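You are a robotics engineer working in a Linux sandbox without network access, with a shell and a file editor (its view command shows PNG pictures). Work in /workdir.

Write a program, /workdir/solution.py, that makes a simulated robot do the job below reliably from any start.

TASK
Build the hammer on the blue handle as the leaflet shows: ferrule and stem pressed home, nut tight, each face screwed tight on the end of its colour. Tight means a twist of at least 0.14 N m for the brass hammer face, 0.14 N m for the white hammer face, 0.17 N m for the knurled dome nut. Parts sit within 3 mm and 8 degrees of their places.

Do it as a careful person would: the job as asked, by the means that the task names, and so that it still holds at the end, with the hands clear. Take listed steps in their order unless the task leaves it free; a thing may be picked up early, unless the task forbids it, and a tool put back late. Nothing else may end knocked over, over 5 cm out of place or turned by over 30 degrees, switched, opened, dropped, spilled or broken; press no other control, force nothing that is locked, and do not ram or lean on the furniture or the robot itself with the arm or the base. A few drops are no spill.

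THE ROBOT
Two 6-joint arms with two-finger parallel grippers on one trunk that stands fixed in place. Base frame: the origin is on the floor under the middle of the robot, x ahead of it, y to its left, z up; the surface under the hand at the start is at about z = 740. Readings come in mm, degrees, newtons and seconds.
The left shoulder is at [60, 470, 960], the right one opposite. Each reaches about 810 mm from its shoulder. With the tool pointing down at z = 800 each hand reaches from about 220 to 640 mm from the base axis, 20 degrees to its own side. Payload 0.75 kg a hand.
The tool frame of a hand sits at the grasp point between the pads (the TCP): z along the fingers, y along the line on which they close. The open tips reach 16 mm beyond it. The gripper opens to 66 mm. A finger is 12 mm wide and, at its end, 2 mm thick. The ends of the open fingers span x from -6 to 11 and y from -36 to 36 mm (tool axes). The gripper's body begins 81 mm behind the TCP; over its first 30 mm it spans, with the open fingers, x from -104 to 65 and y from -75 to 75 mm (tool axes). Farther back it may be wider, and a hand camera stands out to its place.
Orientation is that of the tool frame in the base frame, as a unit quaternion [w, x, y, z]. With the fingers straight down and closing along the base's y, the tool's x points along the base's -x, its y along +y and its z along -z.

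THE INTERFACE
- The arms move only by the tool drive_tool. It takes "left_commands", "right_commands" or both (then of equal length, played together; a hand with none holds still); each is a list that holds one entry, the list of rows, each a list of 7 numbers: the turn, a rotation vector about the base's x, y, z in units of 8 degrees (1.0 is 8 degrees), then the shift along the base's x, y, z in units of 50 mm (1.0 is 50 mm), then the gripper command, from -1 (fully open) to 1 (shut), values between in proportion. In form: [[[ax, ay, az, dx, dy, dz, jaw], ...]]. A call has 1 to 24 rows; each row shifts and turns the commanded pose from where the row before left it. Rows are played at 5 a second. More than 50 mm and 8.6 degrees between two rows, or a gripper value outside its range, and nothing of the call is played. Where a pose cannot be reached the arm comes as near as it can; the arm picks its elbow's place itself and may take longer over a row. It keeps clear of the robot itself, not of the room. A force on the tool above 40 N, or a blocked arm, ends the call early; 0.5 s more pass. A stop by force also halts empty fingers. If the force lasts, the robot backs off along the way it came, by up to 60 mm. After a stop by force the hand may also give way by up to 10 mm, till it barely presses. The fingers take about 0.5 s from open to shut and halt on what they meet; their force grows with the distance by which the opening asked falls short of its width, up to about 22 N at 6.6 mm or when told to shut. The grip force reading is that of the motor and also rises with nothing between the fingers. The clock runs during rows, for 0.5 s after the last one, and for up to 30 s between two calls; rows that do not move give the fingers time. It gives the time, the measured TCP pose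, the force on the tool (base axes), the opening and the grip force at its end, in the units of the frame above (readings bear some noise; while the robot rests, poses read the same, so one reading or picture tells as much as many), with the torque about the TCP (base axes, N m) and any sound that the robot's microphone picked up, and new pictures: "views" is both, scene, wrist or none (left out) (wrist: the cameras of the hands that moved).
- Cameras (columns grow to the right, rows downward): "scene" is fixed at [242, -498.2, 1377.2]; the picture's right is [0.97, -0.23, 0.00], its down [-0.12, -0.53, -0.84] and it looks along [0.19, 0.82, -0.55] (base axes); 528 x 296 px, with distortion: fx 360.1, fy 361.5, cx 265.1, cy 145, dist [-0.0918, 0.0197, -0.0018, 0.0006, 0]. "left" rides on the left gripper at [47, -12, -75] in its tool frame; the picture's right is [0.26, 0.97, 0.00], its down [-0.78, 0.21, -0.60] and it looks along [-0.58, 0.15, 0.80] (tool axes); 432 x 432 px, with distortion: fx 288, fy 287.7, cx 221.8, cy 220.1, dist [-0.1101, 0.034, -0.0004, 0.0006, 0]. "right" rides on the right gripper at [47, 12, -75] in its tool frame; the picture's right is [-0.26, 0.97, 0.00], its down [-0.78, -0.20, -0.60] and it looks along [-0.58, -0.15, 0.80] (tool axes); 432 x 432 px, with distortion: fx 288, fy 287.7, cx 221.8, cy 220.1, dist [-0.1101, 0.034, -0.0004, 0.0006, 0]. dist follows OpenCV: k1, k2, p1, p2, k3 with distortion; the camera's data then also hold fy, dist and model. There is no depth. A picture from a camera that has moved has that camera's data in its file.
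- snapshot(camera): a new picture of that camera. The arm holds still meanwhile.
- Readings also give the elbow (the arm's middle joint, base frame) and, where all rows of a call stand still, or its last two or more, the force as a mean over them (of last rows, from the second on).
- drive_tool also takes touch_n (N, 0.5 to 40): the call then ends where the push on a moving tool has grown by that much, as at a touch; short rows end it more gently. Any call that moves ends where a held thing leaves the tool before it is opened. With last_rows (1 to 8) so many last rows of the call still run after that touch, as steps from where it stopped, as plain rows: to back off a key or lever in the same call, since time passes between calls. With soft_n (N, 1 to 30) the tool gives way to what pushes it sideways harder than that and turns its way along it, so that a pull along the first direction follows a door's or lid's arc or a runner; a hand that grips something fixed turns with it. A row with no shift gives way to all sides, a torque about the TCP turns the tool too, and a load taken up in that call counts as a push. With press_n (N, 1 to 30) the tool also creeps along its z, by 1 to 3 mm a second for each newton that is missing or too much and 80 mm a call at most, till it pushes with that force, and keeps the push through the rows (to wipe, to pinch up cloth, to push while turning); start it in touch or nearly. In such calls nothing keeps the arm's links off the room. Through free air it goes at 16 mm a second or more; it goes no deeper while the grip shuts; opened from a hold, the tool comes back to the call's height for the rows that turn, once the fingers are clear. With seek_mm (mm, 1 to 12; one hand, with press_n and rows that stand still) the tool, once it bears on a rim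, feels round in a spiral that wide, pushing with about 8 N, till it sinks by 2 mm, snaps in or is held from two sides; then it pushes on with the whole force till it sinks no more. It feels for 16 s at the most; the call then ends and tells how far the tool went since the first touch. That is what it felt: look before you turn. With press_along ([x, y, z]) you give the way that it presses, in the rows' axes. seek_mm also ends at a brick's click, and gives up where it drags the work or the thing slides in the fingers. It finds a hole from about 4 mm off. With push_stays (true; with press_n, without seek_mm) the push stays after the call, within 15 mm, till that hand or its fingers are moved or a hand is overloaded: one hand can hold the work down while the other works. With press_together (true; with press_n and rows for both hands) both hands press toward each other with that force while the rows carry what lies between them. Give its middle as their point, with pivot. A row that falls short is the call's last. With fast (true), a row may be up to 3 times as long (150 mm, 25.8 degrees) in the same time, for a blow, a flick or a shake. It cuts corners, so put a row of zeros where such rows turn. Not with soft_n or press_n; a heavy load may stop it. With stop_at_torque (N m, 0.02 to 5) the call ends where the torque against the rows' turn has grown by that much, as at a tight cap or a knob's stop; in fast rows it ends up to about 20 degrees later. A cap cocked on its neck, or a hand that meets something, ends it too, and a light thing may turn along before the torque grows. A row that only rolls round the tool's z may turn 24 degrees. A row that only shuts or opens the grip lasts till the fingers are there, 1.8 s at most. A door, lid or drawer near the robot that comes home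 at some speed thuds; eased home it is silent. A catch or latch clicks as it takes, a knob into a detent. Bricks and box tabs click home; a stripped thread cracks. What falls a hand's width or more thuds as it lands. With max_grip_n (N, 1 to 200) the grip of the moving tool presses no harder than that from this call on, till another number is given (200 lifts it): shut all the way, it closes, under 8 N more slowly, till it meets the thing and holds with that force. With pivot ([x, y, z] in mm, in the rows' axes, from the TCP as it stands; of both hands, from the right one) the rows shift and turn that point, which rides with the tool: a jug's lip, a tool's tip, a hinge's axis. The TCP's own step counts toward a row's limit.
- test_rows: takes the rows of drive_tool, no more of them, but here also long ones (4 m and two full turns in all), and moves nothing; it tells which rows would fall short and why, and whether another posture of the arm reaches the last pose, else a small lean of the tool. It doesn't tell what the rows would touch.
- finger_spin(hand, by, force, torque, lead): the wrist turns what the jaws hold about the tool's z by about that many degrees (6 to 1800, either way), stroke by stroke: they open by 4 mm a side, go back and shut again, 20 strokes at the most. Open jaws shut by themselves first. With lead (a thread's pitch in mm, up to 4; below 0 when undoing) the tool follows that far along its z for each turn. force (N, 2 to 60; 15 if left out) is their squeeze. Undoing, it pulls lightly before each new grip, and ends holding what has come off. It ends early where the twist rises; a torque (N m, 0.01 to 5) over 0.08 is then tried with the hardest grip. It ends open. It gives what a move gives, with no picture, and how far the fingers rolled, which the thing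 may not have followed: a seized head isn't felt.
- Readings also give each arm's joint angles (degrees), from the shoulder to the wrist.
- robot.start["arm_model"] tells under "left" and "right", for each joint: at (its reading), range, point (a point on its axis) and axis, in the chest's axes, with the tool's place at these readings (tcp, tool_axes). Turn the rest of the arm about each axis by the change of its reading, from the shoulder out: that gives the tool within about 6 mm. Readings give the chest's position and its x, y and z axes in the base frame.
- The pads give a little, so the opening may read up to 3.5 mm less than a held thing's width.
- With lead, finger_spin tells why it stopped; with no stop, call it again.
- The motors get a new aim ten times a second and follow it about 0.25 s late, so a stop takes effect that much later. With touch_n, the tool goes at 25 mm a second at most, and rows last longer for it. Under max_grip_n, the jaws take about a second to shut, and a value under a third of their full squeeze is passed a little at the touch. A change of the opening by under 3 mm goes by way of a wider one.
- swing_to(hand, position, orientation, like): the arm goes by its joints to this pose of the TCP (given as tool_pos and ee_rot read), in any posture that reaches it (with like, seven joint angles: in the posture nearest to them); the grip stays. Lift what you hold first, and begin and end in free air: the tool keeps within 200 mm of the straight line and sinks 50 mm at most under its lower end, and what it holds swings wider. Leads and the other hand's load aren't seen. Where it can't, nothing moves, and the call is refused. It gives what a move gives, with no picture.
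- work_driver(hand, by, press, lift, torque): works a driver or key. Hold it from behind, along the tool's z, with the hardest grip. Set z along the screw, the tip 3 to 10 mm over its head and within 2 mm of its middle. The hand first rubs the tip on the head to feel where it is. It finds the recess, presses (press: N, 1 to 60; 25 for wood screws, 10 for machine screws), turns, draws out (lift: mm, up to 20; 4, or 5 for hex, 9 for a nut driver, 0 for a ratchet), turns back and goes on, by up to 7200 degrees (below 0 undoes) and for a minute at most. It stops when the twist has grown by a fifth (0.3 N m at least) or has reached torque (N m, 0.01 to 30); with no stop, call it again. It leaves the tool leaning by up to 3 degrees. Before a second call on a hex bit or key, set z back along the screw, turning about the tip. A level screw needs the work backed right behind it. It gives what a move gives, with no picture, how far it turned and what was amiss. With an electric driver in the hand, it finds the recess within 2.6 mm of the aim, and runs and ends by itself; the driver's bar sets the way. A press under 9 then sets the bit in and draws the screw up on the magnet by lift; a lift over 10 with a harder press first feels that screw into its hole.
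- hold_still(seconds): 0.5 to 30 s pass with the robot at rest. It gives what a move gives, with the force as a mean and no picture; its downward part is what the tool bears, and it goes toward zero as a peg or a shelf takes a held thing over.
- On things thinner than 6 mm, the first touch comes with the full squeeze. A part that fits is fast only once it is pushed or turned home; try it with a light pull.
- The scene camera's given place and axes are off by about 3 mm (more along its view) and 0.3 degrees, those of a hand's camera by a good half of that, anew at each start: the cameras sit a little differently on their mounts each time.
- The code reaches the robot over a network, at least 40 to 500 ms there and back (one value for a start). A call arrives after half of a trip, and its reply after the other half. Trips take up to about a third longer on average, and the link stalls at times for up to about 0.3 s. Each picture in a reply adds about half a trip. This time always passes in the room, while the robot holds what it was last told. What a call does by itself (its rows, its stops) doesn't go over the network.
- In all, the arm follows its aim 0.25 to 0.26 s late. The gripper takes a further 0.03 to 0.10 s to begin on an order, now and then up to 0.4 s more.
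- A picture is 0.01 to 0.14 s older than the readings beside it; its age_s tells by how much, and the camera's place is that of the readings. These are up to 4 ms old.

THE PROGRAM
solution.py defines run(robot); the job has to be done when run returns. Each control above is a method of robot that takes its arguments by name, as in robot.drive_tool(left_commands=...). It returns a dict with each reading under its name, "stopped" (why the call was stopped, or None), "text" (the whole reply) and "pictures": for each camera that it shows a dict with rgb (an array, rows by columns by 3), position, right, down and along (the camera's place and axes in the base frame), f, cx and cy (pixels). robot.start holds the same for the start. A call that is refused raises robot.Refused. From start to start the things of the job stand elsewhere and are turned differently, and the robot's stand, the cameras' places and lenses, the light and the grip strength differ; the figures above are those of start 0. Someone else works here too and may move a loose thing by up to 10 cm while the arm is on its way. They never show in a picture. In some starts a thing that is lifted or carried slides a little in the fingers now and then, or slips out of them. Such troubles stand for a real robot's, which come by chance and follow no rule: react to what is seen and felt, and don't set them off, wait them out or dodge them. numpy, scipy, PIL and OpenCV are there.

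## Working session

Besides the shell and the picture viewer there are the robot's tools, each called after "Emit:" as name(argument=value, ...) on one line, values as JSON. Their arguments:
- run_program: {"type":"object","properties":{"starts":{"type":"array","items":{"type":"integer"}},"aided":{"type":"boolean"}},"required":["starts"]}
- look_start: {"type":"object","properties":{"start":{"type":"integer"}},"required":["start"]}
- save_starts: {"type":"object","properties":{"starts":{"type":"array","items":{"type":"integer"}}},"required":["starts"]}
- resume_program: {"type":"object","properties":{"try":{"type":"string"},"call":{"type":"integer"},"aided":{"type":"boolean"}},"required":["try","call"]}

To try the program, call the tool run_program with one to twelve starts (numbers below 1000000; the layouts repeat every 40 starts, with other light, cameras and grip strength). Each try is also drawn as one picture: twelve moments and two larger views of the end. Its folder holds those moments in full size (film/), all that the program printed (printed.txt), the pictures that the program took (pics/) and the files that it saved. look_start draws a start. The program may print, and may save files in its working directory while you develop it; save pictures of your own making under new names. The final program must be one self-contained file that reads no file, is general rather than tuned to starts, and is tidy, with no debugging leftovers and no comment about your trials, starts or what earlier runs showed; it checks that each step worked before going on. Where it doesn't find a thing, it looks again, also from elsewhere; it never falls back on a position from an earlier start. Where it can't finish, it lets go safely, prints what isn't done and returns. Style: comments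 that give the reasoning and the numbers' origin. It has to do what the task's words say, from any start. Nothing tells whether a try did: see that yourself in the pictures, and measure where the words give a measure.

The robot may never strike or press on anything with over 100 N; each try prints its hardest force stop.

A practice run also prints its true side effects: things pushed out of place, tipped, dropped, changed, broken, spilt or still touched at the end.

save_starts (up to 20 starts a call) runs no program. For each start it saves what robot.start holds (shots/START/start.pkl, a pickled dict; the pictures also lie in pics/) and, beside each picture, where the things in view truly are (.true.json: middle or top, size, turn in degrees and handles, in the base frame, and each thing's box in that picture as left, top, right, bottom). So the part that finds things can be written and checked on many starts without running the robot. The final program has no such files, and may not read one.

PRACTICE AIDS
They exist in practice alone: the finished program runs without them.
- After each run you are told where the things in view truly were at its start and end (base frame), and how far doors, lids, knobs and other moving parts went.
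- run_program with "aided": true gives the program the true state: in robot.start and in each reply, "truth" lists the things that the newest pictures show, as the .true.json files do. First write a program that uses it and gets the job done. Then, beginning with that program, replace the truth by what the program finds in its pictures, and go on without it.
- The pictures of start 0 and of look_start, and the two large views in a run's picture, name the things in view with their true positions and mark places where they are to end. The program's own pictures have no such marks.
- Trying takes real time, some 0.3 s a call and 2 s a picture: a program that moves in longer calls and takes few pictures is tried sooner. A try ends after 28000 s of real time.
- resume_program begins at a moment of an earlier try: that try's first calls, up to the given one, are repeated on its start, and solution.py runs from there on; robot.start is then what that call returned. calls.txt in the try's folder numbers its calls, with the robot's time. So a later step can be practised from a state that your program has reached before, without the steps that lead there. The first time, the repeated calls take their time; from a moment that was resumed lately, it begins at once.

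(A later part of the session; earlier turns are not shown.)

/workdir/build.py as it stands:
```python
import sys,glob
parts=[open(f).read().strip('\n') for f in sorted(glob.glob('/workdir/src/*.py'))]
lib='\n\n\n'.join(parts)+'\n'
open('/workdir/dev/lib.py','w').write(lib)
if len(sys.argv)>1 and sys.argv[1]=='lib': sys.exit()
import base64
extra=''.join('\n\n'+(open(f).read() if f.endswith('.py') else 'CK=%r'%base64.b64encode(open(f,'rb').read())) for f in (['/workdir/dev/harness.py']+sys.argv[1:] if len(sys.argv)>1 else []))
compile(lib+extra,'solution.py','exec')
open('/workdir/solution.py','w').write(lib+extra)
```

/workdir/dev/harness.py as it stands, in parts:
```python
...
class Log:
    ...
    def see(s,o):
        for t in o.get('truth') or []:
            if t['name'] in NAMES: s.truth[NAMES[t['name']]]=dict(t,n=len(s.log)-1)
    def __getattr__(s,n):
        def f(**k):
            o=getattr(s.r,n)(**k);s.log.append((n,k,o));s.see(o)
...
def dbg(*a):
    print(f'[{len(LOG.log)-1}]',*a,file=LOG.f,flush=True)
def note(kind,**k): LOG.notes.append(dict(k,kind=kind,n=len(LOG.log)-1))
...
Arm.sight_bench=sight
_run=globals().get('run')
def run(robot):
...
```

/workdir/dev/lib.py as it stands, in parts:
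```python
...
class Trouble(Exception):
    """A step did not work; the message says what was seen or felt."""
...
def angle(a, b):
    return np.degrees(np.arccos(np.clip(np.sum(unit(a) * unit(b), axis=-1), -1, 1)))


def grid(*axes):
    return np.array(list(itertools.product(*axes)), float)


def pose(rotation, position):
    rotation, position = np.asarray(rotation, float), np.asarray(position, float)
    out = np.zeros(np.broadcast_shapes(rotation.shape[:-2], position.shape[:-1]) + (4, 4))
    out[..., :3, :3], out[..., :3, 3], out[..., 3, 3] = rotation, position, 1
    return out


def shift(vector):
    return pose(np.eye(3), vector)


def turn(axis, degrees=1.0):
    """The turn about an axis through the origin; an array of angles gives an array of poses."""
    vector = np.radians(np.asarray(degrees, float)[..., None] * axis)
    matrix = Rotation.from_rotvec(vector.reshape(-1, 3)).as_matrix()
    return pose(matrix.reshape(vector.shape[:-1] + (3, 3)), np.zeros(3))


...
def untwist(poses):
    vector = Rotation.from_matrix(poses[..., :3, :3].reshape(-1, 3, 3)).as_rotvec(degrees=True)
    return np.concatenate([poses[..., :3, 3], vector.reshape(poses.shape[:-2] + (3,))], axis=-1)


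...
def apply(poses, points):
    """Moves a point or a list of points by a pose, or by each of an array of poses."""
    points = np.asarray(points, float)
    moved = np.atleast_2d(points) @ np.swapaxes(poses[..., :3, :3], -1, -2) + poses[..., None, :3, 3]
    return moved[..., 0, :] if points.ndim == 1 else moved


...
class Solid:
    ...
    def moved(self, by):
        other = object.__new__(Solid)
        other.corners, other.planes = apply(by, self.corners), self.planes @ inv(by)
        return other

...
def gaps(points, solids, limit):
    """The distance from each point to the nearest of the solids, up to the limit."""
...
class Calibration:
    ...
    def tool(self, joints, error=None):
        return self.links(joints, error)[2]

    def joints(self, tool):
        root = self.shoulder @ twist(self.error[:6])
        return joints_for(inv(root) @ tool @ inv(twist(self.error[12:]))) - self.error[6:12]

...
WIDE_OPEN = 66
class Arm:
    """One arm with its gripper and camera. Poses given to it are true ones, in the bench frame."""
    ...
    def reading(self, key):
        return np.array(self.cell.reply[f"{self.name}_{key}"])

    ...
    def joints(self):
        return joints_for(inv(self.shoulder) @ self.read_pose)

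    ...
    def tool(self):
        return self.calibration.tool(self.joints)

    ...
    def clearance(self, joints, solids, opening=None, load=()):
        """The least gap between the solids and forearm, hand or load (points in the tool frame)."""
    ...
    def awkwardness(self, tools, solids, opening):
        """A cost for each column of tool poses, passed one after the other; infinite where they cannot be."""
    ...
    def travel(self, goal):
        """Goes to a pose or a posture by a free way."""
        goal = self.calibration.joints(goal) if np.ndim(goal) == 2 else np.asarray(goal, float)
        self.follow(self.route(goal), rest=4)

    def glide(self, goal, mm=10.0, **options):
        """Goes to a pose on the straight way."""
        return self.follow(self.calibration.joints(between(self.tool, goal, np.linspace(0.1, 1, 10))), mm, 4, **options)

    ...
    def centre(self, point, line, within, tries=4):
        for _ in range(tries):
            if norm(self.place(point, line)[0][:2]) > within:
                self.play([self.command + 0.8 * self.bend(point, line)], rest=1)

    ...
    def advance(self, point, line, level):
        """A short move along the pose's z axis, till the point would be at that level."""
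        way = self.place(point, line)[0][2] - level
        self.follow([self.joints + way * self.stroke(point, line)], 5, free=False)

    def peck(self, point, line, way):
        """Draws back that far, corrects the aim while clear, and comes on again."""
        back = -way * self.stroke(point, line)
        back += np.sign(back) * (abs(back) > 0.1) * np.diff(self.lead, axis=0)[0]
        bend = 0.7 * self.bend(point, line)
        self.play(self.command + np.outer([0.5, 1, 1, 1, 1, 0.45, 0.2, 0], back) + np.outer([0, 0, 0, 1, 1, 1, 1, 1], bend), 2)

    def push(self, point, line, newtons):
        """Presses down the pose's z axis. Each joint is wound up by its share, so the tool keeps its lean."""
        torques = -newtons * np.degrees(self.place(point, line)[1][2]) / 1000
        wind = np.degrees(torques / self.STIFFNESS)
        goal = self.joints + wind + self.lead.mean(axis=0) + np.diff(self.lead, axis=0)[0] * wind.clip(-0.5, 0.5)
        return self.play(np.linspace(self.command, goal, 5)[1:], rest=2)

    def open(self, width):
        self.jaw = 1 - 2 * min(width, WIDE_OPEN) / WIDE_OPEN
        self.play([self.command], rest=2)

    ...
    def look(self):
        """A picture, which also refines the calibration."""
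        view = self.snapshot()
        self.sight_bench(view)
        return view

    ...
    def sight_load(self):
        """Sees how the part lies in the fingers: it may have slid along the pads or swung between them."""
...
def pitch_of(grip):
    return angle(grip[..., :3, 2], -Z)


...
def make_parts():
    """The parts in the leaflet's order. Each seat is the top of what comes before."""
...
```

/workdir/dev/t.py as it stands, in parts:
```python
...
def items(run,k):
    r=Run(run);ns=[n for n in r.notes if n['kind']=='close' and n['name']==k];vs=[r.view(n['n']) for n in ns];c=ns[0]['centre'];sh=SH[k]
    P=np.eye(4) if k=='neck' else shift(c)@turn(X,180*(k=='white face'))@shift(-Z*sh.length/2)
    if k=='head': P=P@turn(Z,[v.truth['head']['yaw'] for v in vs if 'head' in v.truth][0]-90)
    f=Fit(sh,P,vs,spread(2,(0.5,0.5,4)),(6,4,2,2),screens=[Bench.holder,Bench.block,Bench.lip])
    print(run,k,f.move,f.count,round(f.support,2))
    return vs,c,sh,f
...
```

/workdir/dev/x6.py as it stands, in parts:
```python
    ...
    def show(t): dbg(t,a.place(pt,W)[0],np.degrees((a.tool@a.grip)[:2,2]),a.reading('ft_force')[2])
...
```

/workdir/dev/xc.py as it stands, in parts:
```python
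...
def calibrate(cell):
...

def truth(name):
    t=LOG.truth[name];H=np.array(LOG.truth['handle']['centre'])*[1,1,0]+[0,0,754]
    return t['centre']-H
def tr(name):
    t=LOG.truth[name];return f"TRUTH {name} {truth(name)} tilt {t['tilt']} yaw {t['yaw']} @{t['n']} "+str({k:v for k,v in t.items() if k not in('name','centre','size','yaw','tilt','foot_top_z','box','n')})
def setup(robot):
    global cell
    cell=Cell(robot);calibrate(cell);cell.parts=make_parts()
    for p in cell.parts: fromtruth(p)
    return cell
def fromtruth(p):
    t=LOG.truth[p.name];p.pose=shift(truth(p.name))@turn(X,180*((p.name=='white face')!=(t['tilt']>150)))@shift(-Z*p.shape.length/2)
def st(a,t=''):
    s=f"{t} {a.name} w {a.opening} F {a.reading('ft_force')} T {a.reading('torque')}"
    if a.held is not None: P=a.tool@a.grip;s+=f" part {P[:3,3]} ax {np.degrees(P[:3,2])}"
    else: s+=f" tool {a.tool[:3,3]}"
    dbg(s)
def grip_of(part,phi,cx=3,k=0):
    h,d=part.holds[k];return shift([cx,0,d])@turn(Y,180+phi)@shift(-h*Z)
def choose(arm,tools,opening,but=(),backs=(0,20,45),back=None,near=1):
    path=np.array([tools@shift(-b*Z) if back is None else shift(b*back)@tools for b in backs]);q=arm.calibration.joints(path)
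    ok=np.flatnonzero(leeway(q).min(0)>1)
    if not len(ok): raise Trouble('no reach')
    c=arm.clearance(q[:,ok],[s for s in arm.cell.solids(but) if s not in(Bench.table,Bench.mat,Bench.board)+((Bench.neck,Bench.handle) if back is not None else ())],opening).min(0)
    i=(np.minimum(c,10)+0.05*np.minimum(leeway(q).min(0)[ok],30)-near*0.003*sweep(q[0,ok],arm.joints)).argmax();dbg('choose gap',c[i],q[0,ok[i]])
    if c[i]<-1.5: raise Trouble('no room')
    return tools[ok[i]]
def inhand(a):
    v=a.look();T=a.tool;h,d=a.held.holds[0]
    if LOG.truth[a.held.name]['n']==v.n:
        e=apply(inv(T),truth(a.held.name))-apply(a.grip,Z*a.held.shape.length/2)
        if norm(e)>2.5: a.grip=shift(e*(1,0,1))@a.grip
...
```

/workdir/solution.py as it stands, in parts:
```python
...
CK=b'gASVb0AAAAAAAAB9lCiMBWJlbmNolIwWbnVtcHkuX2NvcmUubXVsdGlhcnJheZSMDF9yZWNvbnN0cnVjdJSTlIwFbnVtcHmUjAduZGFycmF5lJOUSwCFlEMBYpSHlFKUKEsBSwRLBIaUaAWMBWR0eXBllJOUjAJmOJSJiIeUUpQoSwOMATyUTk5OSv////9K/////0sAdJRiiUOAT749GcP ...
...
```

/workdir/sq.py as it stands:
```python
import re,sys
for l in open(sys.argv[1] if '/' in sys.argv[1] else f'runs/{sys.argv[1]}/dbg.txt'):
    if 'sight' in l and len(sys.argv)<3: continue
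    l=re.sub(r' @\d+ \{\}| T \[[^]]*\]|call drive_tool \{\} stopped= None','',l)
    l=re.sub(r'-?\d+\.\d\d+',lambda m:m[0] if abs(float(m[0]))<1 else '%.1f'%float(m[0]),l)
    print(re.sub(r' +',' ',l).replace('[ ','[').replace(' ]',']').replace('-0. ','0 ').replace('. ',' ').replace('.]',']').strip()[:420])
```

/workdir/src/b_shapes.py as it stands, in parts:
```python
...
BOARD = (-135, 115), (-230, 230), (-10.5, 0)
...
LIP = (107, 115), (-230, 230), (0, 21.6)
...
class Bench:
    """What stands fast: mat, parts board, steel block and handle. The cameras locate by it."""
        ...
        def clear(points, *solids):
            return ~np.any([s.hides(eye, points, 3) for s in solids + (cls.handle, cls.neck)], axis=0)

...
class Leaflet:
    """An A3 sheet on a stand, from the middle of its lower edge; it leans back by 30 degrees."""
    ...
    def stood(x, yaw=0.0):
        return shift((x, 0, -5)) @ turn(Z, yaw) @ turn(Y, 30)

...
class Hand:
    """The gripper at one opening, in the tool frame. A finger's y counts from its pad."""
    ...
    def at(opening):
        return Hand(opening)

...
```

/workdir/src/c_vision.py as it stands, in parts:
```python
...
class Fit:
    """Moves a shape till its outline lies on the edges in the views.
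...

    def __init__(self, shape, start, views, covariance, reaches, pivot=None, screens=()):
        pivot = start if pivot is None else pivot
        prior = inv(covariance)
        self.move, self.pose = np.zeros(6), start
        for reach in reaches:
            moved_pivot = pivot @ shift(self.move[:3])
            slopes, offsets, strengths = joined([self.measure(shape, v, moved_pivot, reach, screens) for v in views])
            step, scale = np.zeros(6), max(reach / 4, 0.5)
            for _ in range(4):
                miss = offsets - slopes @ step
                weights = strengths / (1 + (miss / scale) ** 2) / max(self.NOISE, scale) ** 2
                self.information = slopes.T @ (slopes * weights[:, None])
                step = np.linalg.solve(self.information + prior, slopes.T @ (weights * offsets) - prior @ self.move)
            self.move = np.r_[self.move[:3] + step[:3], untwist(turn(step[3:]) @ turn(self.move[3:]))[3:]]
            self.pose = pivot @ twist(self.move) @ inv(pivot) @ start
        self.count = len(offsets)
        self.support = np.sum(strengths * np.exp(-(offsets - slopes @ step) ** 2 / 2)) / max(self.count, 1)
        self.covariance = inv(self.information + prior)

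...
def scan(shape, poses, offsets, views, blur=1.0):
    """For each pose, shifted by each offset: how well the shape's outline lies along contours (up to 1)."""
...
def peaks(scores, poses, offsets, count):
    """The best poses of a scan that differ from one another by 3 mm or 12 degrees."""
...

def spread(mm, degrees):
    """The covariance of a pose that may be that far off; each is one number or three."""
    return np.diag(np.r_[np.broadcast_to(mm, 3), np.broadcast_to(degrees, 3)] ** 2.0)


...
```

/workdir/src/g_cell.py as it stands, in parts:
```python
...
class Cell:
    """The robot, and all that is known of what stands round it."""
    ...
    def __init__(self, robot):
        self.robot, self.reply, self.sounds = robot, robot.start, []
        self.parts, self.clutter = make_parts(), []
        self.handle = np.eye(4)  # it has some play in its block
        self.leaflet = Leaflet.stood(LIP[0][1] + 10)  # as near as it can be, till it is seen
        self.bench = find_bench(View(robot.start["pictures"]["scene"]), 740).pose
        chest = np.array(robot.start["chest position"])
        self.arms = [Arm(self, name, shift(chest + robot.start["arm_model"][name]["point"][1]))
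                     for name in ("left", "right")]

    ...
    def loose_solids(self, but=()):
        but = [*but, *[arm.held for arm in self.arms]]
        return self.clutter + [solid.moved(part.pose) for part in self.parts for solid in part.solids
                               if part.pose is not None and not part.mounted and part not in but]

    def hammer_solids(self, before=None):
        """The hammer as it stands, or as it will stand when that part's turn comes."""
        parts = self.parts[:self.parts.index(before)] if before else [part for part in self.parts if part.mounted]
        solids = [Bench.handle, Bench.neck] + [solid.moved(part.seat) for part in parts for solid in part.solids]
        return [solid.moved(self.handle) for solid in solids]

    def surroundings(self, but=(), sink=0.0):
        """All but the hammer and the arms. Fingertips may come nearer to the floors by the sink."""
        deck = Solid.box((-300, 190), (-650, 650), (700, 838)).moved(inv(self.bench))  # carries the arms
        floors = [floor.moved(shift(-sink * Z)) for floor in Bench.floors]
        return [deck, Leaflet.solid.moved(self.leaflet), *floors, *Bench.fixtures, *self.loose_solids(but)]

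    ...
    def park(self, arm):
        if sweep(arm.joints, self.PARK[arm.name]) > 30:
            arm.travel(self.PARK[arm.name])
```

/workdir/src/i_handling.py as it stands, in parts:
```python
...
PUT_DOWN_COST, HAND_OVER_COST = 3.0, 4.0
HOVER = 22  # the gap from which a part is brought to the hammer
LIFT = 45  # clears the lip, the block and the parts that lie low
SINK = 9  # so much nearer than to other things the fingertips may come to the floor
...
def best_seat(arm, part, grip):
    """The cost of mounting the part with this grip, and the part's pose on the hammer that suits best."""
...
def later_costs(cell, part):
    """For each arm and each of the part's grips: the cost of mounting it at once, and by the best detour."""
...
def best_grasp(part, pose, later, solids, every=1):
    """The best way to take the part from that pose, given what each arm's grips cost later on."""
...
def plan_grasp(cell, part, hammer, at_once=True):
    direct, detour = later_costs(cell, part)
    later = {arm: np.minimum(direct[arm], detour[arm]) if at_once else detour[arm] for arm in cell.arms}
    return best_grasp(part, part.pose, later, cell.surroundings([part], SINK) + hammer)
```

```bash
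cd /workdir && cat >> src/i_handling.py <<'E'


def take(arm, part, tool):
    """Comes on along the fingers to that pose and shuts them on the part."""
    start, opening, tip = arm.tool, arm.opening, Hand.TIP * Z
    arm.glide(tool @ shift((22 - part.approach) * Z))
    arm.centre(tip, tool, 1.0, 3)
    arm.glide(tool @ shift(-4 * Z), 5, free=False)
    arm.centre(tip, tool, 0.8, 2)
    arm.glide(tool, free=False)
    arm.centre(tip, tool, 0.8, 3)
    miss = norm(arm.place(tip, tool)[0] - tip)
    if miss < 5:
        arm.open(0)
        if part.width - 4 < arm.opening < part.widest + 4:
            arm.held, arm.grip = part, inv(arm.tool) @ part.pose
            arm.grip[1, 3] = (inv(tool) @ part.pose)[1, 3]  # the fingers draw it to their middle
            return
    found = f"stopped {miss:.0f} mm short of" if miss >= 5 else f"shut to {arm.opening:.0f} mm on"
    arm.open(opening)
    arm.glide(start)
    raise Trouble(f"the {arm.name} hand {found} the {part.name}")


def release(arm):
    part = arm.held
    part.pose = arm.tool @ arm.grip
    arm.open(max(arm.opening, part.widest) + 14)
    arm.held = None
    arm.glide(arm.tool @ shift(-part.approach * Z))


def pick(cell, part, at_once=True):
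    """Lifts the part from where it lies, after a last look from just above it."""
    for _ in range(4):
        locate(cell, part)
        _, arm, grip, opening = plan_grasp(cell, part, cell.hammer_solids(), at_once)
        if arm is None:
            part.pose = None
            raise Trouble(f"neither hand can get at the {part.name}")
        cell.park(arm.other)
        arm.open(opening)
        arm.travel(part.pose @ inv(grip) @ shift(-part.approach * Z))
        if still_there(cell, part, arm.look()):
            take(arm, part, part.pose @ inv(grip))
            arm.glide(shift(LIFT * Z) @ arm.tool)
            arm.sight_load()
            return arm
    raise Trouble(f"the {part.name} is never where it was seen")


def put_down(arm):
    """Stands the part upright on the board, where it can be taken well when its turn comes."""
    cell, part = arm.cell, arm.held
    solids, direct = cell.surroundings([part], SINK) + cell.hammer_solids(part), later_costs(cell, part)[0]
    places = grid(np.arange(BOARD[0][0] + 30, LIP[0][0], 20), np.arange(BOARD[1][0] + 30, BOARD[1][1] - 29, 20), [0])
    places = places[gaps(places + 8 * Z, Bench.fixtures + cell.loose_solids(), 60) > 45]
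    poses = (shift(places)[:, None] @ turn(Z, np.arange(0, 360, 30))).reshape(-1, 4, 4)
    tools = poses @ inv(arm.grip)
    way = np.array([shift(LIFT * Z) @ tools, tools, tools @ shift(-part.approach * Z)])
    costs = arm.awkwardness(way, solids, part.widest + 14)
    some = cell.random.permutation(np.flatnonzero(costs < costs.min() + 1))[:120]
    totals = [costs[k] + best_grasp(part, poses[k], direct, solids, 4).cost for k in some]
    if not np.isfinite(min(totals, default=np.inf)):
        raise Trouble(f"there is no place to stand the {part.name}")
    place = poses[some[np.argmin(totals)]]
    cell.park(arm.other)
    arm.travel(shift(LIFT * Z) @ place @ inv(arm.grip))
    arm.sight_load()
    arm.glide(shift(5 * Z) @ place @ inv(arm.grip))
    arm.advance(arm.grip[:3, 3], place, -3)
    release(arm)
    part.pose = place


def hand_over(giver):
    """The other hand takes the part from above, with its fingers between those of the giver."""
    cell, taker, part = giver.cell, giver.other, giver.held
    grips = part.grip(0) @ part.rolls
    grips = grips[abs((grips @ inv(giver.grip))[:, 1, 1]).argsort()[:2]][cell.random.integers(2, size=2000)]
    middle = apply(inv(cell.bench), cell.random.uniform((300, -80, 880), (480, 80, 1100), (2000, 3)))
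    poses = pose(Rotation.random(2000, cell.random).as_matrix(), middle)
    gives, takes, back = poses @ inv(giver.grip), poses @ inv(grips), shift(-part.approach * Z)
    costs = (giver.awkwardness(np.array([gives, gives @ back]), cell.solids(), WIDE_OPEN)
             + taker.awkwardness(np.array([takes @ back, takes]), cell.solids(), WIDE_OPEN))
    for k in costs.argsort()[:min(50, np.isfinite(costs).sum())]:
        if taker.clearance(taker.calibration.joints(takes[k]), giver.solids(giver.calibration.joints(gives[k]))[-2:]) > 20:
            break
    else:
        raise Trouble(f"the hands cannot meet to pass the {part.name}")
    giver.travel(gives[k])
    giver.sight_load()
    part.pose = giver.tool @ giver.grip
    taker.open(part.widest + 18)
    taker.travel(part.pose @ inv(grips[k]) @ back)
    view = taker.look()
    view.screens = [solid.moved(giver.tool) for solid in Hand.at(round(giver.opening)).fingers]
    fit = search_near(part.shape, part.pose, [view], spread(2, 1.5))
    if fit.support > 0.5:
        part.pose = fit.pose
    take(taker, part, part.pose @ inv(grips[k]))
    release(giver)
    cell.park(giver)
    taker.sight_load()


def holder_of(cell, part):
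    return next((arm for arm in cell.arms if arm.held is part), None)


def fetch(cell, part):
    """Gives the arm that holds the part, once one holds it so that it can be mounted."""
    for _ in range(8):
        arm = holder_of(cell, part) or pick(cell, part)
        if pitch_of(arm.grip) > 65:
            hand_over(arm)
        elif best_seat(arm, part, arm.grip)[0] < np.min([*later_costs(cell, part)[0].values()]) + PUT_DOWN_COST + 2:
            return arm
        else:
            put_down(arm)
    raise Trouble(f"no hand gets a good grip on the {part.name}")


def move_aside(cell, part):
    """Moves a part now if the growing hammer would bar the way to it."""
    arm = holder_of(cell, part)
    if arm is None:
        if part.pose is None or (plan_grasp(cell, part, cell.hammer_solids(part)).cost
                                 <= plan_grasp(cell, part, cell.hammer_solids(), at_once=False).cost + 1):
            return
        arm = pick(cell, part, at_once=False)
    if pitch_of(arm.grip) > 65:
        hand_over(arm)
    put_down(holder_of(cell, part))
E
cat > src/j_mounting.py <<'E'
# ------------------------------------------------------------------------------------ mounting

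def bring(arm):
    """Takes the part in the hand to just before the hammer. Gives its pose on the seat."""
    part = arm.held
    seat = best_seat(arm, part, arm.grip)[1]
    arm.travel(seat @ shift((part.ledges[0] + HOVER) * Z) @ inv(arm.grip))
    arm.sight_load()
    arm.glide(seat @ shift((part.ledges[0] + 5) * Z) @ inv(arm.grip), 5)
    arm.centre(arm.grip[:3, 3], seat, 0.8, 3)
    return seat


def pass_ledge(arm, seat, ledge):
    """Pecks at an edge, ever wider round the aim, till the part has sunk past it."""
    foot = arm.grip[:3, 3]
    if arm.place(foot, seat)[0][2] > ledge + 8:
        arm.glide(seat @ shift((ledge + 3) * Z) @ inv(arm.grip), 5, free=False)
    arm.advance(foot, seat, ledge - 6)  # about 5 N if it catches
    for count in range(30):
        if arm.place(foot, seat)[0][2] < ledge - 2.5:
            return
        arm.peck(foot, seat @ shift([*arm.cell.random.normal(0, min(0.15 * count, 1.4), 2), 0]), 10)
    raise Trouble(f"the {arm.held.name} does not go on")


def press_home(arm, seat):
    """Presses ever harder till the fit snaps. Parts slide in the fingers from about 15 N on."""
    foot = arm.grip[:3, 3]
    for newtons in (5, 9, 13):
        arm.push(foot, seat, newtons)
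        if is_fast(arm.cell):
            break
    arm.push(foot, seat, 0)


def is_fast(cell):
    """A press fit snaps as it takes, and pops if it comes loose again."""
    return cell.sounds.count("snap") > cell.sounds.count("pop")


def slide_on(cell, part):
    arm = fetch(cell, part)
    cell.park(arm.other)
    seat = bring(arm)
    cell.sounds.clear()
    for ledge in part.ledges:
        pass_ledge(arm, seat, ledge)
    foot = arm.grip[:3, 3]
    if arm.place(foot, seat)[0][2] > 9:
        arm.glide(seat @ shift(3 * Z) @ inv(arm.grip), 5, free=False)
    arm.advance(foot, seat, -4)
    if part.snaps:
        press_home(arm, seat)
    else:
        arm.push(foot, seat, 0)
    release(arm)
    part.pose, part.mounted = seat, True
    arm.look()
E
python3 - <<'E'
s=open('/workdir/src/c_vision.py').read()
s=s.replace('''def spread(mm, degrees):''','''def search_near(shape, start, views, covariance):
    """A fit that first scans round the start, twice as far as the covariance suggests."""
    offsets = grid(*[np.linspace(-2, 2, 1 + 2 * int(2 * d)) * d * (d >= 0.5) for d in np.sqrt(np.diag(covariance)[:3])])
    offsets = offsets @ start[:3, :3].T
    starts = [start, *peaks(scan(shape, [start], offsets, views), [start], offsets, 3)]
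    return max((Fit(shape, start, views, covariance, (4, 3, 2, 2), first=first) for first in starts),
               key=lambda fit: fit.support)


def spread(mm, degrees):''')
s=s.replace('''    def __init__(self, shape, start, views, covariance, reaches, pivot=None, screens=()):
        pivot = start if pivot is None else pivot
        prior = inv(covariance)
        self.move, self.pose = np.zeros(6), start
''','''    def __init__(self, shape, start, views, covariance, reaches, pivot=None, screens=(), first=None):
        pivot = start if pivot is None else pivot
        prior = inv(covariance)
        self.pose = start if first is None else first
        self.move = untwist(inv(pivot) @ self.pose @ inv(start) @ pivot)
''')
open('/workdir/src/c_vision.py','w').write(s)
s=open('/workdir/src/g_cell.py').read()
s=s.replace("self.parts, self.clutter = make_parts(), []","self.parts, self.clutter, self.random = make_parts(), [], np.random.default_rng(0)")
open('/workdir/src/g_cell.py','w').write(s)
s=open('/workdir/dev/xc.py').read()
a=s.index("def setup(robot)")
s=s[:a]+'''
def setup(robot):
    global cell
    cell=Cell(robot);calibrate(cell)
    for p in cell.parts: fromtruth(p)
    vs=[v for a in cell.arms for v in a.views]
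    poses=[Leaflet.stood(155,y) for y in range(-6,7,2)];off=grid(range(-30,60,2),range(-40,41,3),[0])
    f=Fit(Leaflet,peaks(scan(Leaflet,poses,off,vs),poses,off,1)[0],vs,spread((3,5,3),(0.5,0.5,2)),(4,3,2));cell.leaflet=f.pose;dbg('leaflet',f.support,untwist(f.pose))
    return cell
def fromtruth(p):
    t=LOG.truth[p.name];p.pose=shift(truth(p.name))@turn(X,180*((p.name=='white face')!=(t['tilt']>150)))@shift(-Z*p.shape.length/2)
def st(a,t=''):
    s=f"{t} {a.name} w {a.opening} F {a.reading('ft_force')} Tq {a.reading('torque')}"
    if a.held is not None: P=a.tool@a.grip;s+=f" part {P[:3,3]} ax {np.degrees(P[:3,2])}"
    else: s+=f" tool {a.tool[:3,3]}"
    dbg(s)
def locate(cell,p):
    if p.pose is None or norm(apply(p.pose,Z*p.shape.length/2)-truth(p.name))>6 and p.name!='head' and truth(p.name)[2]<30+30*(p.name=='stem'): fromtruth(p)
def still_there(cell,p,v):
    if norm(apply(p.pose,Z*p.shape.length/2)-truth(p.name))>6: return False
    f=search_near(p.shape,p.pose,[v],spread((2,2,0.4),(0.1,0.1,5 if p.name=='head' else .01)));p.pose=f.pose;dbg('seen',p.name,f.move,f.support);return True
'''
open('/workdir/dev/xc.py','w').write(s)
s=open('/workdir/dev/harness.py').read()
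s=s.replace("_run=globals()",'''def truth(name):
    t=LOG.truth[name];H=np.array(LOG.H)
    return t['centre']-H
def tr(name):
    if name not in LOG.truth: return ''
    t=LOG.truth[name];return f"TRUTH {name} {truth(name)} tilt {t['tilt']} yaw {t['yaw']}"+('' if t['n']==len(LOG.log)-1 else ' OLD')
_sl=Arm.sight_load
def sl(a):
    f=_sl(a);dbg('inhand',a.name,'at',apply(a.grip,a.held.hold),'pitch %.1f'%pitch_of(a.grip),'w',a.opening,f.count,round(f.support,2),'centre',apply(f.pose,Z*a.held.shape.length/2),'tilt %.1f'%angle(f.pose[:3,2],Z),tr(a.held.name));note('fit',name=a.held.name,pose=f.pose,views=[a.views[-1].n]);return f
Arm.sight_load=sl
def wrap(name,show=lambda r:''):
    f=globals()[name]
    def g(*a,**k):
        dbg('>',name,*[x.name for x in a if hasattr(x,'name')],'t %.0f'%LOG.log[-1][2]['time_s']);r=f(*a,**k)
        if show(r): dbg('<',name,show(r))
        return r
    globals()[name]=g
for n_ in ('take','release','put_down','hand_over','bring','pass_ledge','press_home'): wrap(n_)
wrap('plan_grasp',lambda g:f'{g.cost:.1f} {g.arm.name} pitch {pitch_of(g.grip):.0f} open {g.opening:.0f}' if g.arm else 'none')
def checkpoint(cell):
    d=dict(cell={k:v for k,v in cell.__dict__.items() if isinstance(v,np.ndarray)},parts=[(p.pose,p.mounted) for p in cell.parts],truth=LOG.truth,H=getattr(LOG,'H',None),arms=[{**{k:v for k,v in a.__dict__.items() if k not in('cell','calibration','views','held')},'cal':a.calibration.__dict__,'held':a.held.name if a.held else None} for a in cell.arms])
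    n=len(LOG.log)-1;pickle.dump(d,open(f'ck{n}.pkl','wb'));dbg('checkpoint',n)
def restore(robot):
    global cell
    import base64;d=pickle.loads(base64.b64decode(CK));cell=object.__new__(Cell);cell.__dict__.update(d['cell'],robot=robot,reply=robot.start,parts=make_parts(),arms=[],sounds=[],clutter=[],random=np.random.default_rng(0))
    LOG.truth={**{k:dict(t,n=-1) for k,t in d['truth'].items()},**LOG.truth};LOG.H=d['H']
    for p,P in zip(cell.parts,d['parts']): p.pose,p.mounted=P
    for s in d['arms']:
        a=object.__new__(Arm);a.__dict__.update(s);a.cell=cell;a.calibration=object.__new__(Calibration);a.calibration.__dict__.update(s['cal']);a.views=deque(maxlen=12);a.held=next((p for p in cell.parts if p.name==s['held']),None);cell.arms.append(a)
    return cell
_run=globals()''')
s=s.replace("""n=len(s.log)-1)
    def __getattr__""","""n=len(s.log)-1)
            if t['name']=='hammer parts board': s.H=np.array(t['centre'])+(10,0,-7)
    def __getattr__""")
open('/workdir/dev/harness.py','w').write(s)
s=open('/workdir/dev/xc.py').read()
a=s.index("def truth(name)");b=s.index("def setup(robot)")
open('/workdir/dev/xc.py','w').write(s[:a]+s[b:])
E
cat > dev/x7.py <<'E'
def main(robot):
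    cell=setup(robot);L,R=cell.arms
    for p in cell.parts[1:]: move_aside(cell,p)
    for p in cell.parts[:4]: slide_on(cell,p);dbg(tr(p.name),tr('handle'))
    checkpoint(cell)
    a=fetch(cell,cell.parts[4]);cell.park(a.other);bring(a);st(a);checkpoint(cell)
E
python3 build.py dev/xc.py dev/x7.py
```

```text
(no output)
```

Emit:
run_program(starts=[13,17], aided=true)

```text
start 13: the program ran to its end; ended at 88 s after 32 calls; force stops 0; side effects: none; picture: runs/025_start13/film.png
truly, at the start (base frame, mm): copper neck sleeve middle [499.0, 224.0, 771.0], turned 168.0 degrees; black hammer head middle [477.0, -30.0, 775.0], turned 108.0 degrees; hammer ferrule middle [354.0, 102.0, 760.0], turned -64.0 degrees; steel hammer stem middle [411.0, 300.0, 806.0], turned 119.0 degrees; knurled dome nut middle [317.0, 33.0, 763.0], turned -126.0 degrees; brass hammer face middle [443.0, 213.0, 763.0], turned 145.0 degrees; white hammer face middle [348.0, -59.0, 763.0], turned 50.0 degrees; drilled hammer handle middle [435.0, 105.0, 833.0], turned -90.0 degrees; orange tin lid middle [350.0, -198.0, 747.0], turned -90.0 degrees; orange tin lid middle [440.0, -198.0, 747.0], turned -90.0 degrees; steel holding block middle [435.0, 105.0, 772.0], turned -90.0 degrees; hammer parts board middle [425.0, 105.0, 761.0], turned -90.0 degrees; small wax tin middle [350.0, -285.0, 758.0], turned -90.0 degrees; yellow duster middle [393.0, 537.0, 761.0], its own corners [[438.0, 429.0, 741.0], [432.0, 508.0, 741.0], [341.0, 626.0, 743.0], [391.0, 446.0, 750.0]], 19% lying open; small wax tin middle [440.0, -285.0, 758.0], turned -90.0 degrees; pink cloth middle [636.0, 484.0, 764.0], its own corners [[641.0, 591.0, 741.0], [630.0, 497.0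, 741.0], [574.0, 446.0, 782.0], [620.0, 550.0, 751.0]], 23% lying open
truly, at the end (base frame, mm): black hammer head middle [477.0, -30.0, 775.0], turned 108.0 degrees; hammer ferrule middle [354.0, 102.0, 760.0], turned -64.0 degrees; knurled dome nut middle [317.0, 33.0, 763.0], turned -126.0 degrees; white hammer face middle [348.0, -59.0, 763.0], turned 50.0 degrees; drilled hammer handle middle [435.0, 105.0, 833.0], turned -90.0 degrees; steel holding block middle [435.0, 105.0, 772.0], turned -90.0 degrees; hammer parts board middle [425.0, 105.0, 761.0], turned -90.0 degrees; orange tin lid middle [350.0, -198.0, 747.0], turned -90.0 degrees; orange tin lid middle [440.0, -198.0, 747.0], turned -90.0 degrees; polish bottle middle [440.0, -365.0, 783.0], turned -90.0 degrees; hammer leaflet middle [684.0, 100.0, 875.0], turned -85.0 degrees; polish bottle middle [350.0, -365.0, 783.0], turned -90.0 degrees; small wax tin middle [440.0, -285.0, 758.0], turned -90.0 degrees; brown polish stand middle [540.0, -306.0, 755.0], turned -90.0 degrees; small wax tin middle [350.0, -285.0, 758.0], turned -90.0 degrees; yellow duster middle [393.0, 537.0, 761.0], its own corners [[438.0, 429.0, 741.0], [432.0, 508.0, 741.0], [341.0, 626.0, 743.0], [391.0, 446.0, 750.0]], 19% lying open
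KeyError: 'time_s'
calls 33 real 65 cpu 6

start 17: the program ran to its end; ended at 76 s after 31 calls; force stops 0; side effects: none; picture: runs/025_start17/film.png
truly, at the start (base frame, mm): copper neck sleeve middle [454.0, 277.0, 771.0], turned 46.0 degrees; black hammer head middle [527.0, -80.0, 775.0], turned 103.0 degrees; hammer ferrule middle [540.0, 173.0, 760.0], turned 36.0 degrees; steel hammer stem middle [352.0, 202.0, 806.0], turned -92.0 degrees; knurled dome nut middle [398.0, 11.0, 763.0], turned 44.0 degrees; brass hammer face middle [430.0, -193.0, 751.0], turned -102.0 degrees; white hammer face middle [418.0, -39.0, 763.0], turned -148.0 degrees; drilled hammer handle middle [485.0, 55.0, 833.0], turned -90.0 degrees; steel holding block middle [485.0, 55.0, 772.0], turned -90.0 degrees; hammer parts board middle [475.0, 55.0, 761.0], turned -90.0 degrees; orange tin lid middle [400.0, -248.0, 747.0], turned -90.0 degrees; orange tin lid middle [490.0, -248.0, 747.0], turned -90.0 degrees; small wax tin middle [400.0, -335.0, 758.0], turned -90.0 degrees; small wax tin middle [490.0, -335.0, 758.0], turned -90.0 degrees; polish bottle middle [400.0, -415.0, 783.0], turned -90.0 degrees
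truly, at the end (base frame, mm): copper neck sleeve middle [454.0, 277.0, 771.0], turned 46.0 degrees; black hammer head middle [527.0, -80.0, 775.0], turned 103.0 degrees; hammer ferrule middle [540.0, 173.0, 760.0], turned 36.0 degrees; steel hammer stem middle [352.0, 202.0, 806.0], turned -92.0 degrees; knurled dome nut middle [398.0, 11.0, 763.0], turned 44.0 degrees; brass hammer face middle [430.0, -193.0, 751.0], turned -102.0 degrees; white hammer face middle [418.0, -39.0, 763.0], turned -148.0 degrees; drilled hammer handle middle [485.0, 55.0, 833.0], turned -90.0 degrees; hammer parts board middle [475.0, 55.0, 761.0], turned -90.0 degrees; steel holding block middle [485.0, 55.0, 772.0], turned -90.0 degrees; hammer leaflet middle [765.0, 44.0, 875.0], turned -89.0 degrees; polish bottle middle [490.0, -415.0, 783.0], turned -90.0 degrees; small wax tin middle [490.0, -335.0, 758.0], turned -90.0 degrees; small wax tin middle [400.0, -335.0, 758.0], turned -90.0 degrees; orange tin lid middle [490.0, -248.0, 747.0], turned -90.0 degrees; brown polish stand middle [590.0, -356.0, 755.0], turned -90.0 degrees
KeyError: 'time_s'
calls 32 real 56 cpu 5
```

```bash
cd /workdir && for r in runs/025*; do echo $r; python3 sq.py $r/dbg.txt | grep -v '> plan_grasp' | tail -n +6 | cut -c1-170; done
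```

```text
runs/025_start13
[28] < plan_grasp 0.6 left pitch 10 open 28
[28] < plan_grasp 3.5 left pitch 0 open 28
[28] < plan_grasp 0.7 left pitch 10 open 41
[28] < plan_grasp 3.7 left pitch 0 open 41
[28] < plan_grasp 4.0 right pitch 10 open 46
[28] < plan_grasp 4.0 right pitch 10 open 46
[28] < plan_grasp 0.7 left pitch 10 open 42
[28] < plan_grasp 3.7 left pitch 0 open 42
[28] < plan_grasp 3.6 left pitch 0 open 46
[28] < plan_grasp 3.5 left pitch 0 open 46
[28] < plan_grasp 4.7 right pitch 180 open 46
[28] < plan_grasp 4.7 right pitch 180 open 46
[28] < plan_grasp 0.6 left pitch 0 open 46
[32] seen ferrule [-0.87 0.29 -1.1 -0.04 0.01 -0] 0.5759133259108459
[32] Traceback (most recent call last):
File "solution.py", line 1460, in run
try: globals().get('main',_run)(LOG)
~~~~~~~~~~~~~~~~~~~~~~~~~~^^^^^
File "solution.py", line 1518, in main
for p in cell.parts[:4]: slide_on(cell,p);dbg(tr(p.name),tr('handle'))
~~~~~~~~^^^^^^^^
File "solution.py", line 1368, in slide_on
arm = fetch(cell, part)
File "solution.py", line 1303, in fetch
arm = holder_of(cell, part) or pick(cell, part)
~~~~^^^^^^^^^^^^
File "solution.py", line 1234, in pick
take(arm, part, part.pose @ inv(grip))
~~~~^^^^^^^^^^^^^^^^^^^^^^^^^^^^^^^^^^
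File "solution.py", line 1439, in g
dbg('>',name,*[x.name for x in a if hasattr(x,'name')],'t %.0f'%LOG.log[-1][2]['time_s']);r=f(*a,**k)
~~~~~~~~~~~~~~^^^^^^^^^^
KeyError: 'time_s'

runs/025_start17
[28] < plan_grasp 1.1 left pitch 20 open 28
[28] < plan_grasp 4.0 left pitch 0 open 28
[28] < plan_grasp 1.3 left pitch 20 open 41
[28] < plan_grasp 4.2 left pitch 0 open 41
[28] < plan_grasp 5.1 right pitch 20 open 46
[28] < plan_grasp 5.1 right pitch 20 open 46
[28] < plan_grasp 1.4 left pitch 20 open 42
[28] < plan_grasp 4.3 left pitch 10 open 42
[28] < plan_grasp 0.5 right pitch 0 open 46
[28] < plan_grasp 3.5 right pitch 0 open 46
[28] < plan_grasp 4.8 right pitch 180 open 46
[28] < plan_grasp 4.8 right pitch 180 open 46
[28] < plan_grasp 1.4 left pitch 10 open 46
[31] seen ferrule [-0.2 0.42 -0.07 -0.02 -0.02 -0] 0.6016401175148328
[31] Traceback (most recent call last):
File "solution.py", line 1460, in run
try: globals().get('main',_run)(LOG)
~~~~~~~~~~~~~~~~~~~~~~~~~~^^^^^
File "solution.py", line 1518, in main
for p in cell.parts[:4]: slide_on(cell,p);dbg(tr(p.name),tr('handle'))
~~~~~~~~^^^^^^^^
File "solution.py", line 1368, in slide_on
arm = fetch(cell, part)
File "solution.py", line 1303, in fetch
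arm = holder_of(cell, part) or pick(cell, part)
~~~~^^^^^^^^^^^^
File "solution.py", line 1234, in pick
take(arm, part, part.pose @ inv(grip))
~~~~^^^^^^^^^^^^^^^^^^^^^^^^^^^^^^^^^^
File "solution.py", line 1439, in g
dbg('>',name,*[x.name for x in a if hasattr(x,'name')],'t %.0f'%LOG.log[-1][2]['time_s']);r=f(*a,**k)
~~~~~~~~~~~~~~^^^^^^^^^^
KeyError: 'time_s'
```

```bash
cd /workdir && sed -i "s/LOG.log\[-1\]\[2\]\['time_s'\]/next(o['time_s'] for _,_,o in LOG.log[::-1] if 'time_s' in o)/" dev/harness.py && python3 build.py dev/xc.py dev/x7.py && cat > show.sh <<'E'
# usage: show.sh RUNPREFIX [first-call] [width]
for r in runs/$1*; do echo "== $r"; python3 sq.py $r/dbg.txt | grep -v '> plan_grasp\|^~\|^File\|^try' | awk -v n=${2:-0} '{if (match($0,/^\[[0-9]+\]/)) k=substr($0,2,RLENGTH-2)+0; if (k>=n) print}' | cut -c1-${3:-170}; done
E
```

```text
(no output)
```

Emit:
run_program(starts=[13,17], aided=true)

```text
start 13: the program ran to its end; ended at 229 s after 114 calls; force stops 0; side effects: none; picture: runs/026_start13/film.png
truly, at the start (base frame, mm): copper neck sleeve middle [499.0, 224.0, 771.0], turned 168.0 degrees; black hammer head middle [477.0, -30.0, 775.0], turned 108.0 degrees; hammer ferrule middle [354.0, 102.0, 760.0], turned -64.0 degrees; steel hammer stem middle [411.0, 300.0, 806.0], turned 119.0 degrees; knurled dome nut middle [317.0, 33.0, 763.0], turned -126.0 degrees; brass hammer face middle [443.0, 213.0, 763.0], turned 145.0 degrees; white hammer face middle [348.0, -59.0, 763.0], turned 50.0 degrees; drilled hammer handle middle [435.0, 105.0, 833.0], turned -90.0 degrees; orange tin lid middle [350.0, -198.0, 747.0], turned -90.0 degrees; orange tin lid middle [440.0, -198.0, 747.0], turned -90.0 degrees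; steel holding block middle [435.0, 105.0, 772.0], turned -90.0 degrees; hammer parts board middle [425.0, 105.0, 761.0], turned -90.0 degrees; small wax tin middle [350.0, -285.0, 758.0], turned -90.0 degrees; yellow duster middle [393.0, 537.0, 761.0], its own corners [[438.0, 429.0, 741.0], [432.0, 508.0, 741.0], [341.0, 626.0, 743.0], [391.0, 446.0, 750.0]], 19% lying open; small wax tin middle [440.0, -285.0, 758.0], turned -90.0 degrees; pink cloth middle [636.0, 484.0, 764.0], its own corners [[641.0, 591.0, 741.0], [630.0, 497.0, 741.0], [574.0, 446.0, 782.0], [620.0, 550.0, 751.0]], 23% lying open
truly, at the end (base frame, mm): copper neck sleeve middle [435.0, 105.0, 928.0], turned 178.0 degrees; black hammer head middle [477.0, -30.0, 775.0], turned 108.0 degrees; hammer ferrule middle [435.0, 106.0, 901.0], turned -67.0 degrees; steel hammer stem middle [435.0, 105.0, 929.0], turned -1.0 degrees; knurled dome nut middle [317.0, 33.0, 763.0], turned -127.0 degrees; brass hammer face middle [443.0, 213.0, 763.0], turned 145.0 degrees; white hammer face middle [348.0, -59.0, 763.0], turned 50.0 degrees; drilled hammer handle middle [435.0, 105.0, 833.0], turned -92.0 degrees; steel holding block middle [435.0, 105.0, 772.0], turned -90.0 degrees; orange tin lid middle [440.0, -198.0, 747.0], turned -90.0 degrees; hammer parts board middle [425.0, 105.0, 761.0], turned -90.0 degrees; orange tin lid middle [350.0, -198.0, 747.0], turned -90.0 degrees; hammer leaflet middle [684.0, 100.0, 875.0], turned -85.0 degrees; small wax tin middle [440.0, -285.0, 758.0], turned -90.0 degrees; small wax tin middle [350.0, -285.0, 758.0], turned -90.0 degrees; brown polish stand middle [540.0, -306.0, 755.0], turned -90.0 degrees
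<run_path>.Trouble: the right hand shut to 45 mm on the head
calls 115 real 199 cpu 8

start 17: the program ran to its end; ended at 329 s after 184 calls; force stops 0; side effects: none; picture: runs/026_start17/film.png
truly, at the start (base frame, mm): copper neck sleeve middle [454.0, 277.0, 771.0], turned 46.0 degrees; black hammer head middle [527.0, -80.0, 775.0], turned 103.0 degrees; hammer ferrule middle [540.0, 173.0, 760.0], turned 36.0 degrees; steel hammer stem middle [352.0, 202.0, 806.0], turned -92.0 degrees; knurled dome nut middle [398.0, 11.0, 763.0], turned 44.0 degrees; brass hammer face middle [430.0, -193.0, 751.0], turned -102.0 degrees; white hammer face middle [418.0, -39.0, 763.0], turned -148.0 degrees; drilled hammer handle middle [485.0, 55.0, 833.0], turned -90.0 degrees; steel holding block middle [485.0, 55.0, 772.0], turned -90.0 degrees; hammer parts board middle [475.0, 55.0, 761.0], turned -90.0 degrees; orange tin lid middle [400.0, -248.0, 747.0], turned -90.0 degrees; orange tin lid middle [490.0, -248.0, 747.0], turned -90.0 degrees; small wax tin middle [400.0, -335.0, 758.0], turned -90.0 degrees; small wax tin middle [490.0, -335.0, 758.0], turned -90.0 degrees; polish bottle middle [400.0, -415.0, 783.0], turned -90.0 degrees
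truly, at the end (base frame, mm): copper neck sleeve middle [485.0, 56.0, 928.0], turned -71.0 degrees; black hammer head middle [486.0, 55.0, 958.0], turned 104.0 degrees; hammer ferrule middle [485.0, 55.0, 901.0], turned 66.0 degrees; knurled dome nut middle [380.0, -48.0, 763.0], turned 82.0 degrees; brass hammer face middle [430.0, -193.0, 751.0], turned -102.0 degrees; white hammer face middle [426.0, -41.0, 763.0], turned -151.0 degrees; drilled hammer handle middle [485.0, 55.0, 833.0], turned -90.0 degrees; steel holding block middle [485.0, 55.0, 772.0], turned -90.0 degrees; orange tin lid middle [400.0, -248.0, 747.0], turned -90.0 degrees; hammer parts board middle [475.0, 55.0, 761.0], turned -90.0 degrees; orange tin lid middle [490.0, -248.0, 747.0], turned -90.0 degrees; polish bottle middle [490.0, -415.0, 783.0], turned -90.0 degrees; small wax tin middle [490.0, -335.0, 758.0], turned -90.0 degrees; small wax tin middle [400.0, -335.0, 758.0], turned -90.0 degrees; brown polish stand middle [590.0, -356.0, 755.0], turned -90.0 degrees; hammer leaflet middle [765.0, 44.0, 875.0], turned -89.0 degrees
<run_path>.Trouble: stopped in row 8 (left hand): the held thing left the tool; the commanded pose is now the measured one
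calls 185 real 282 cpu 10
```

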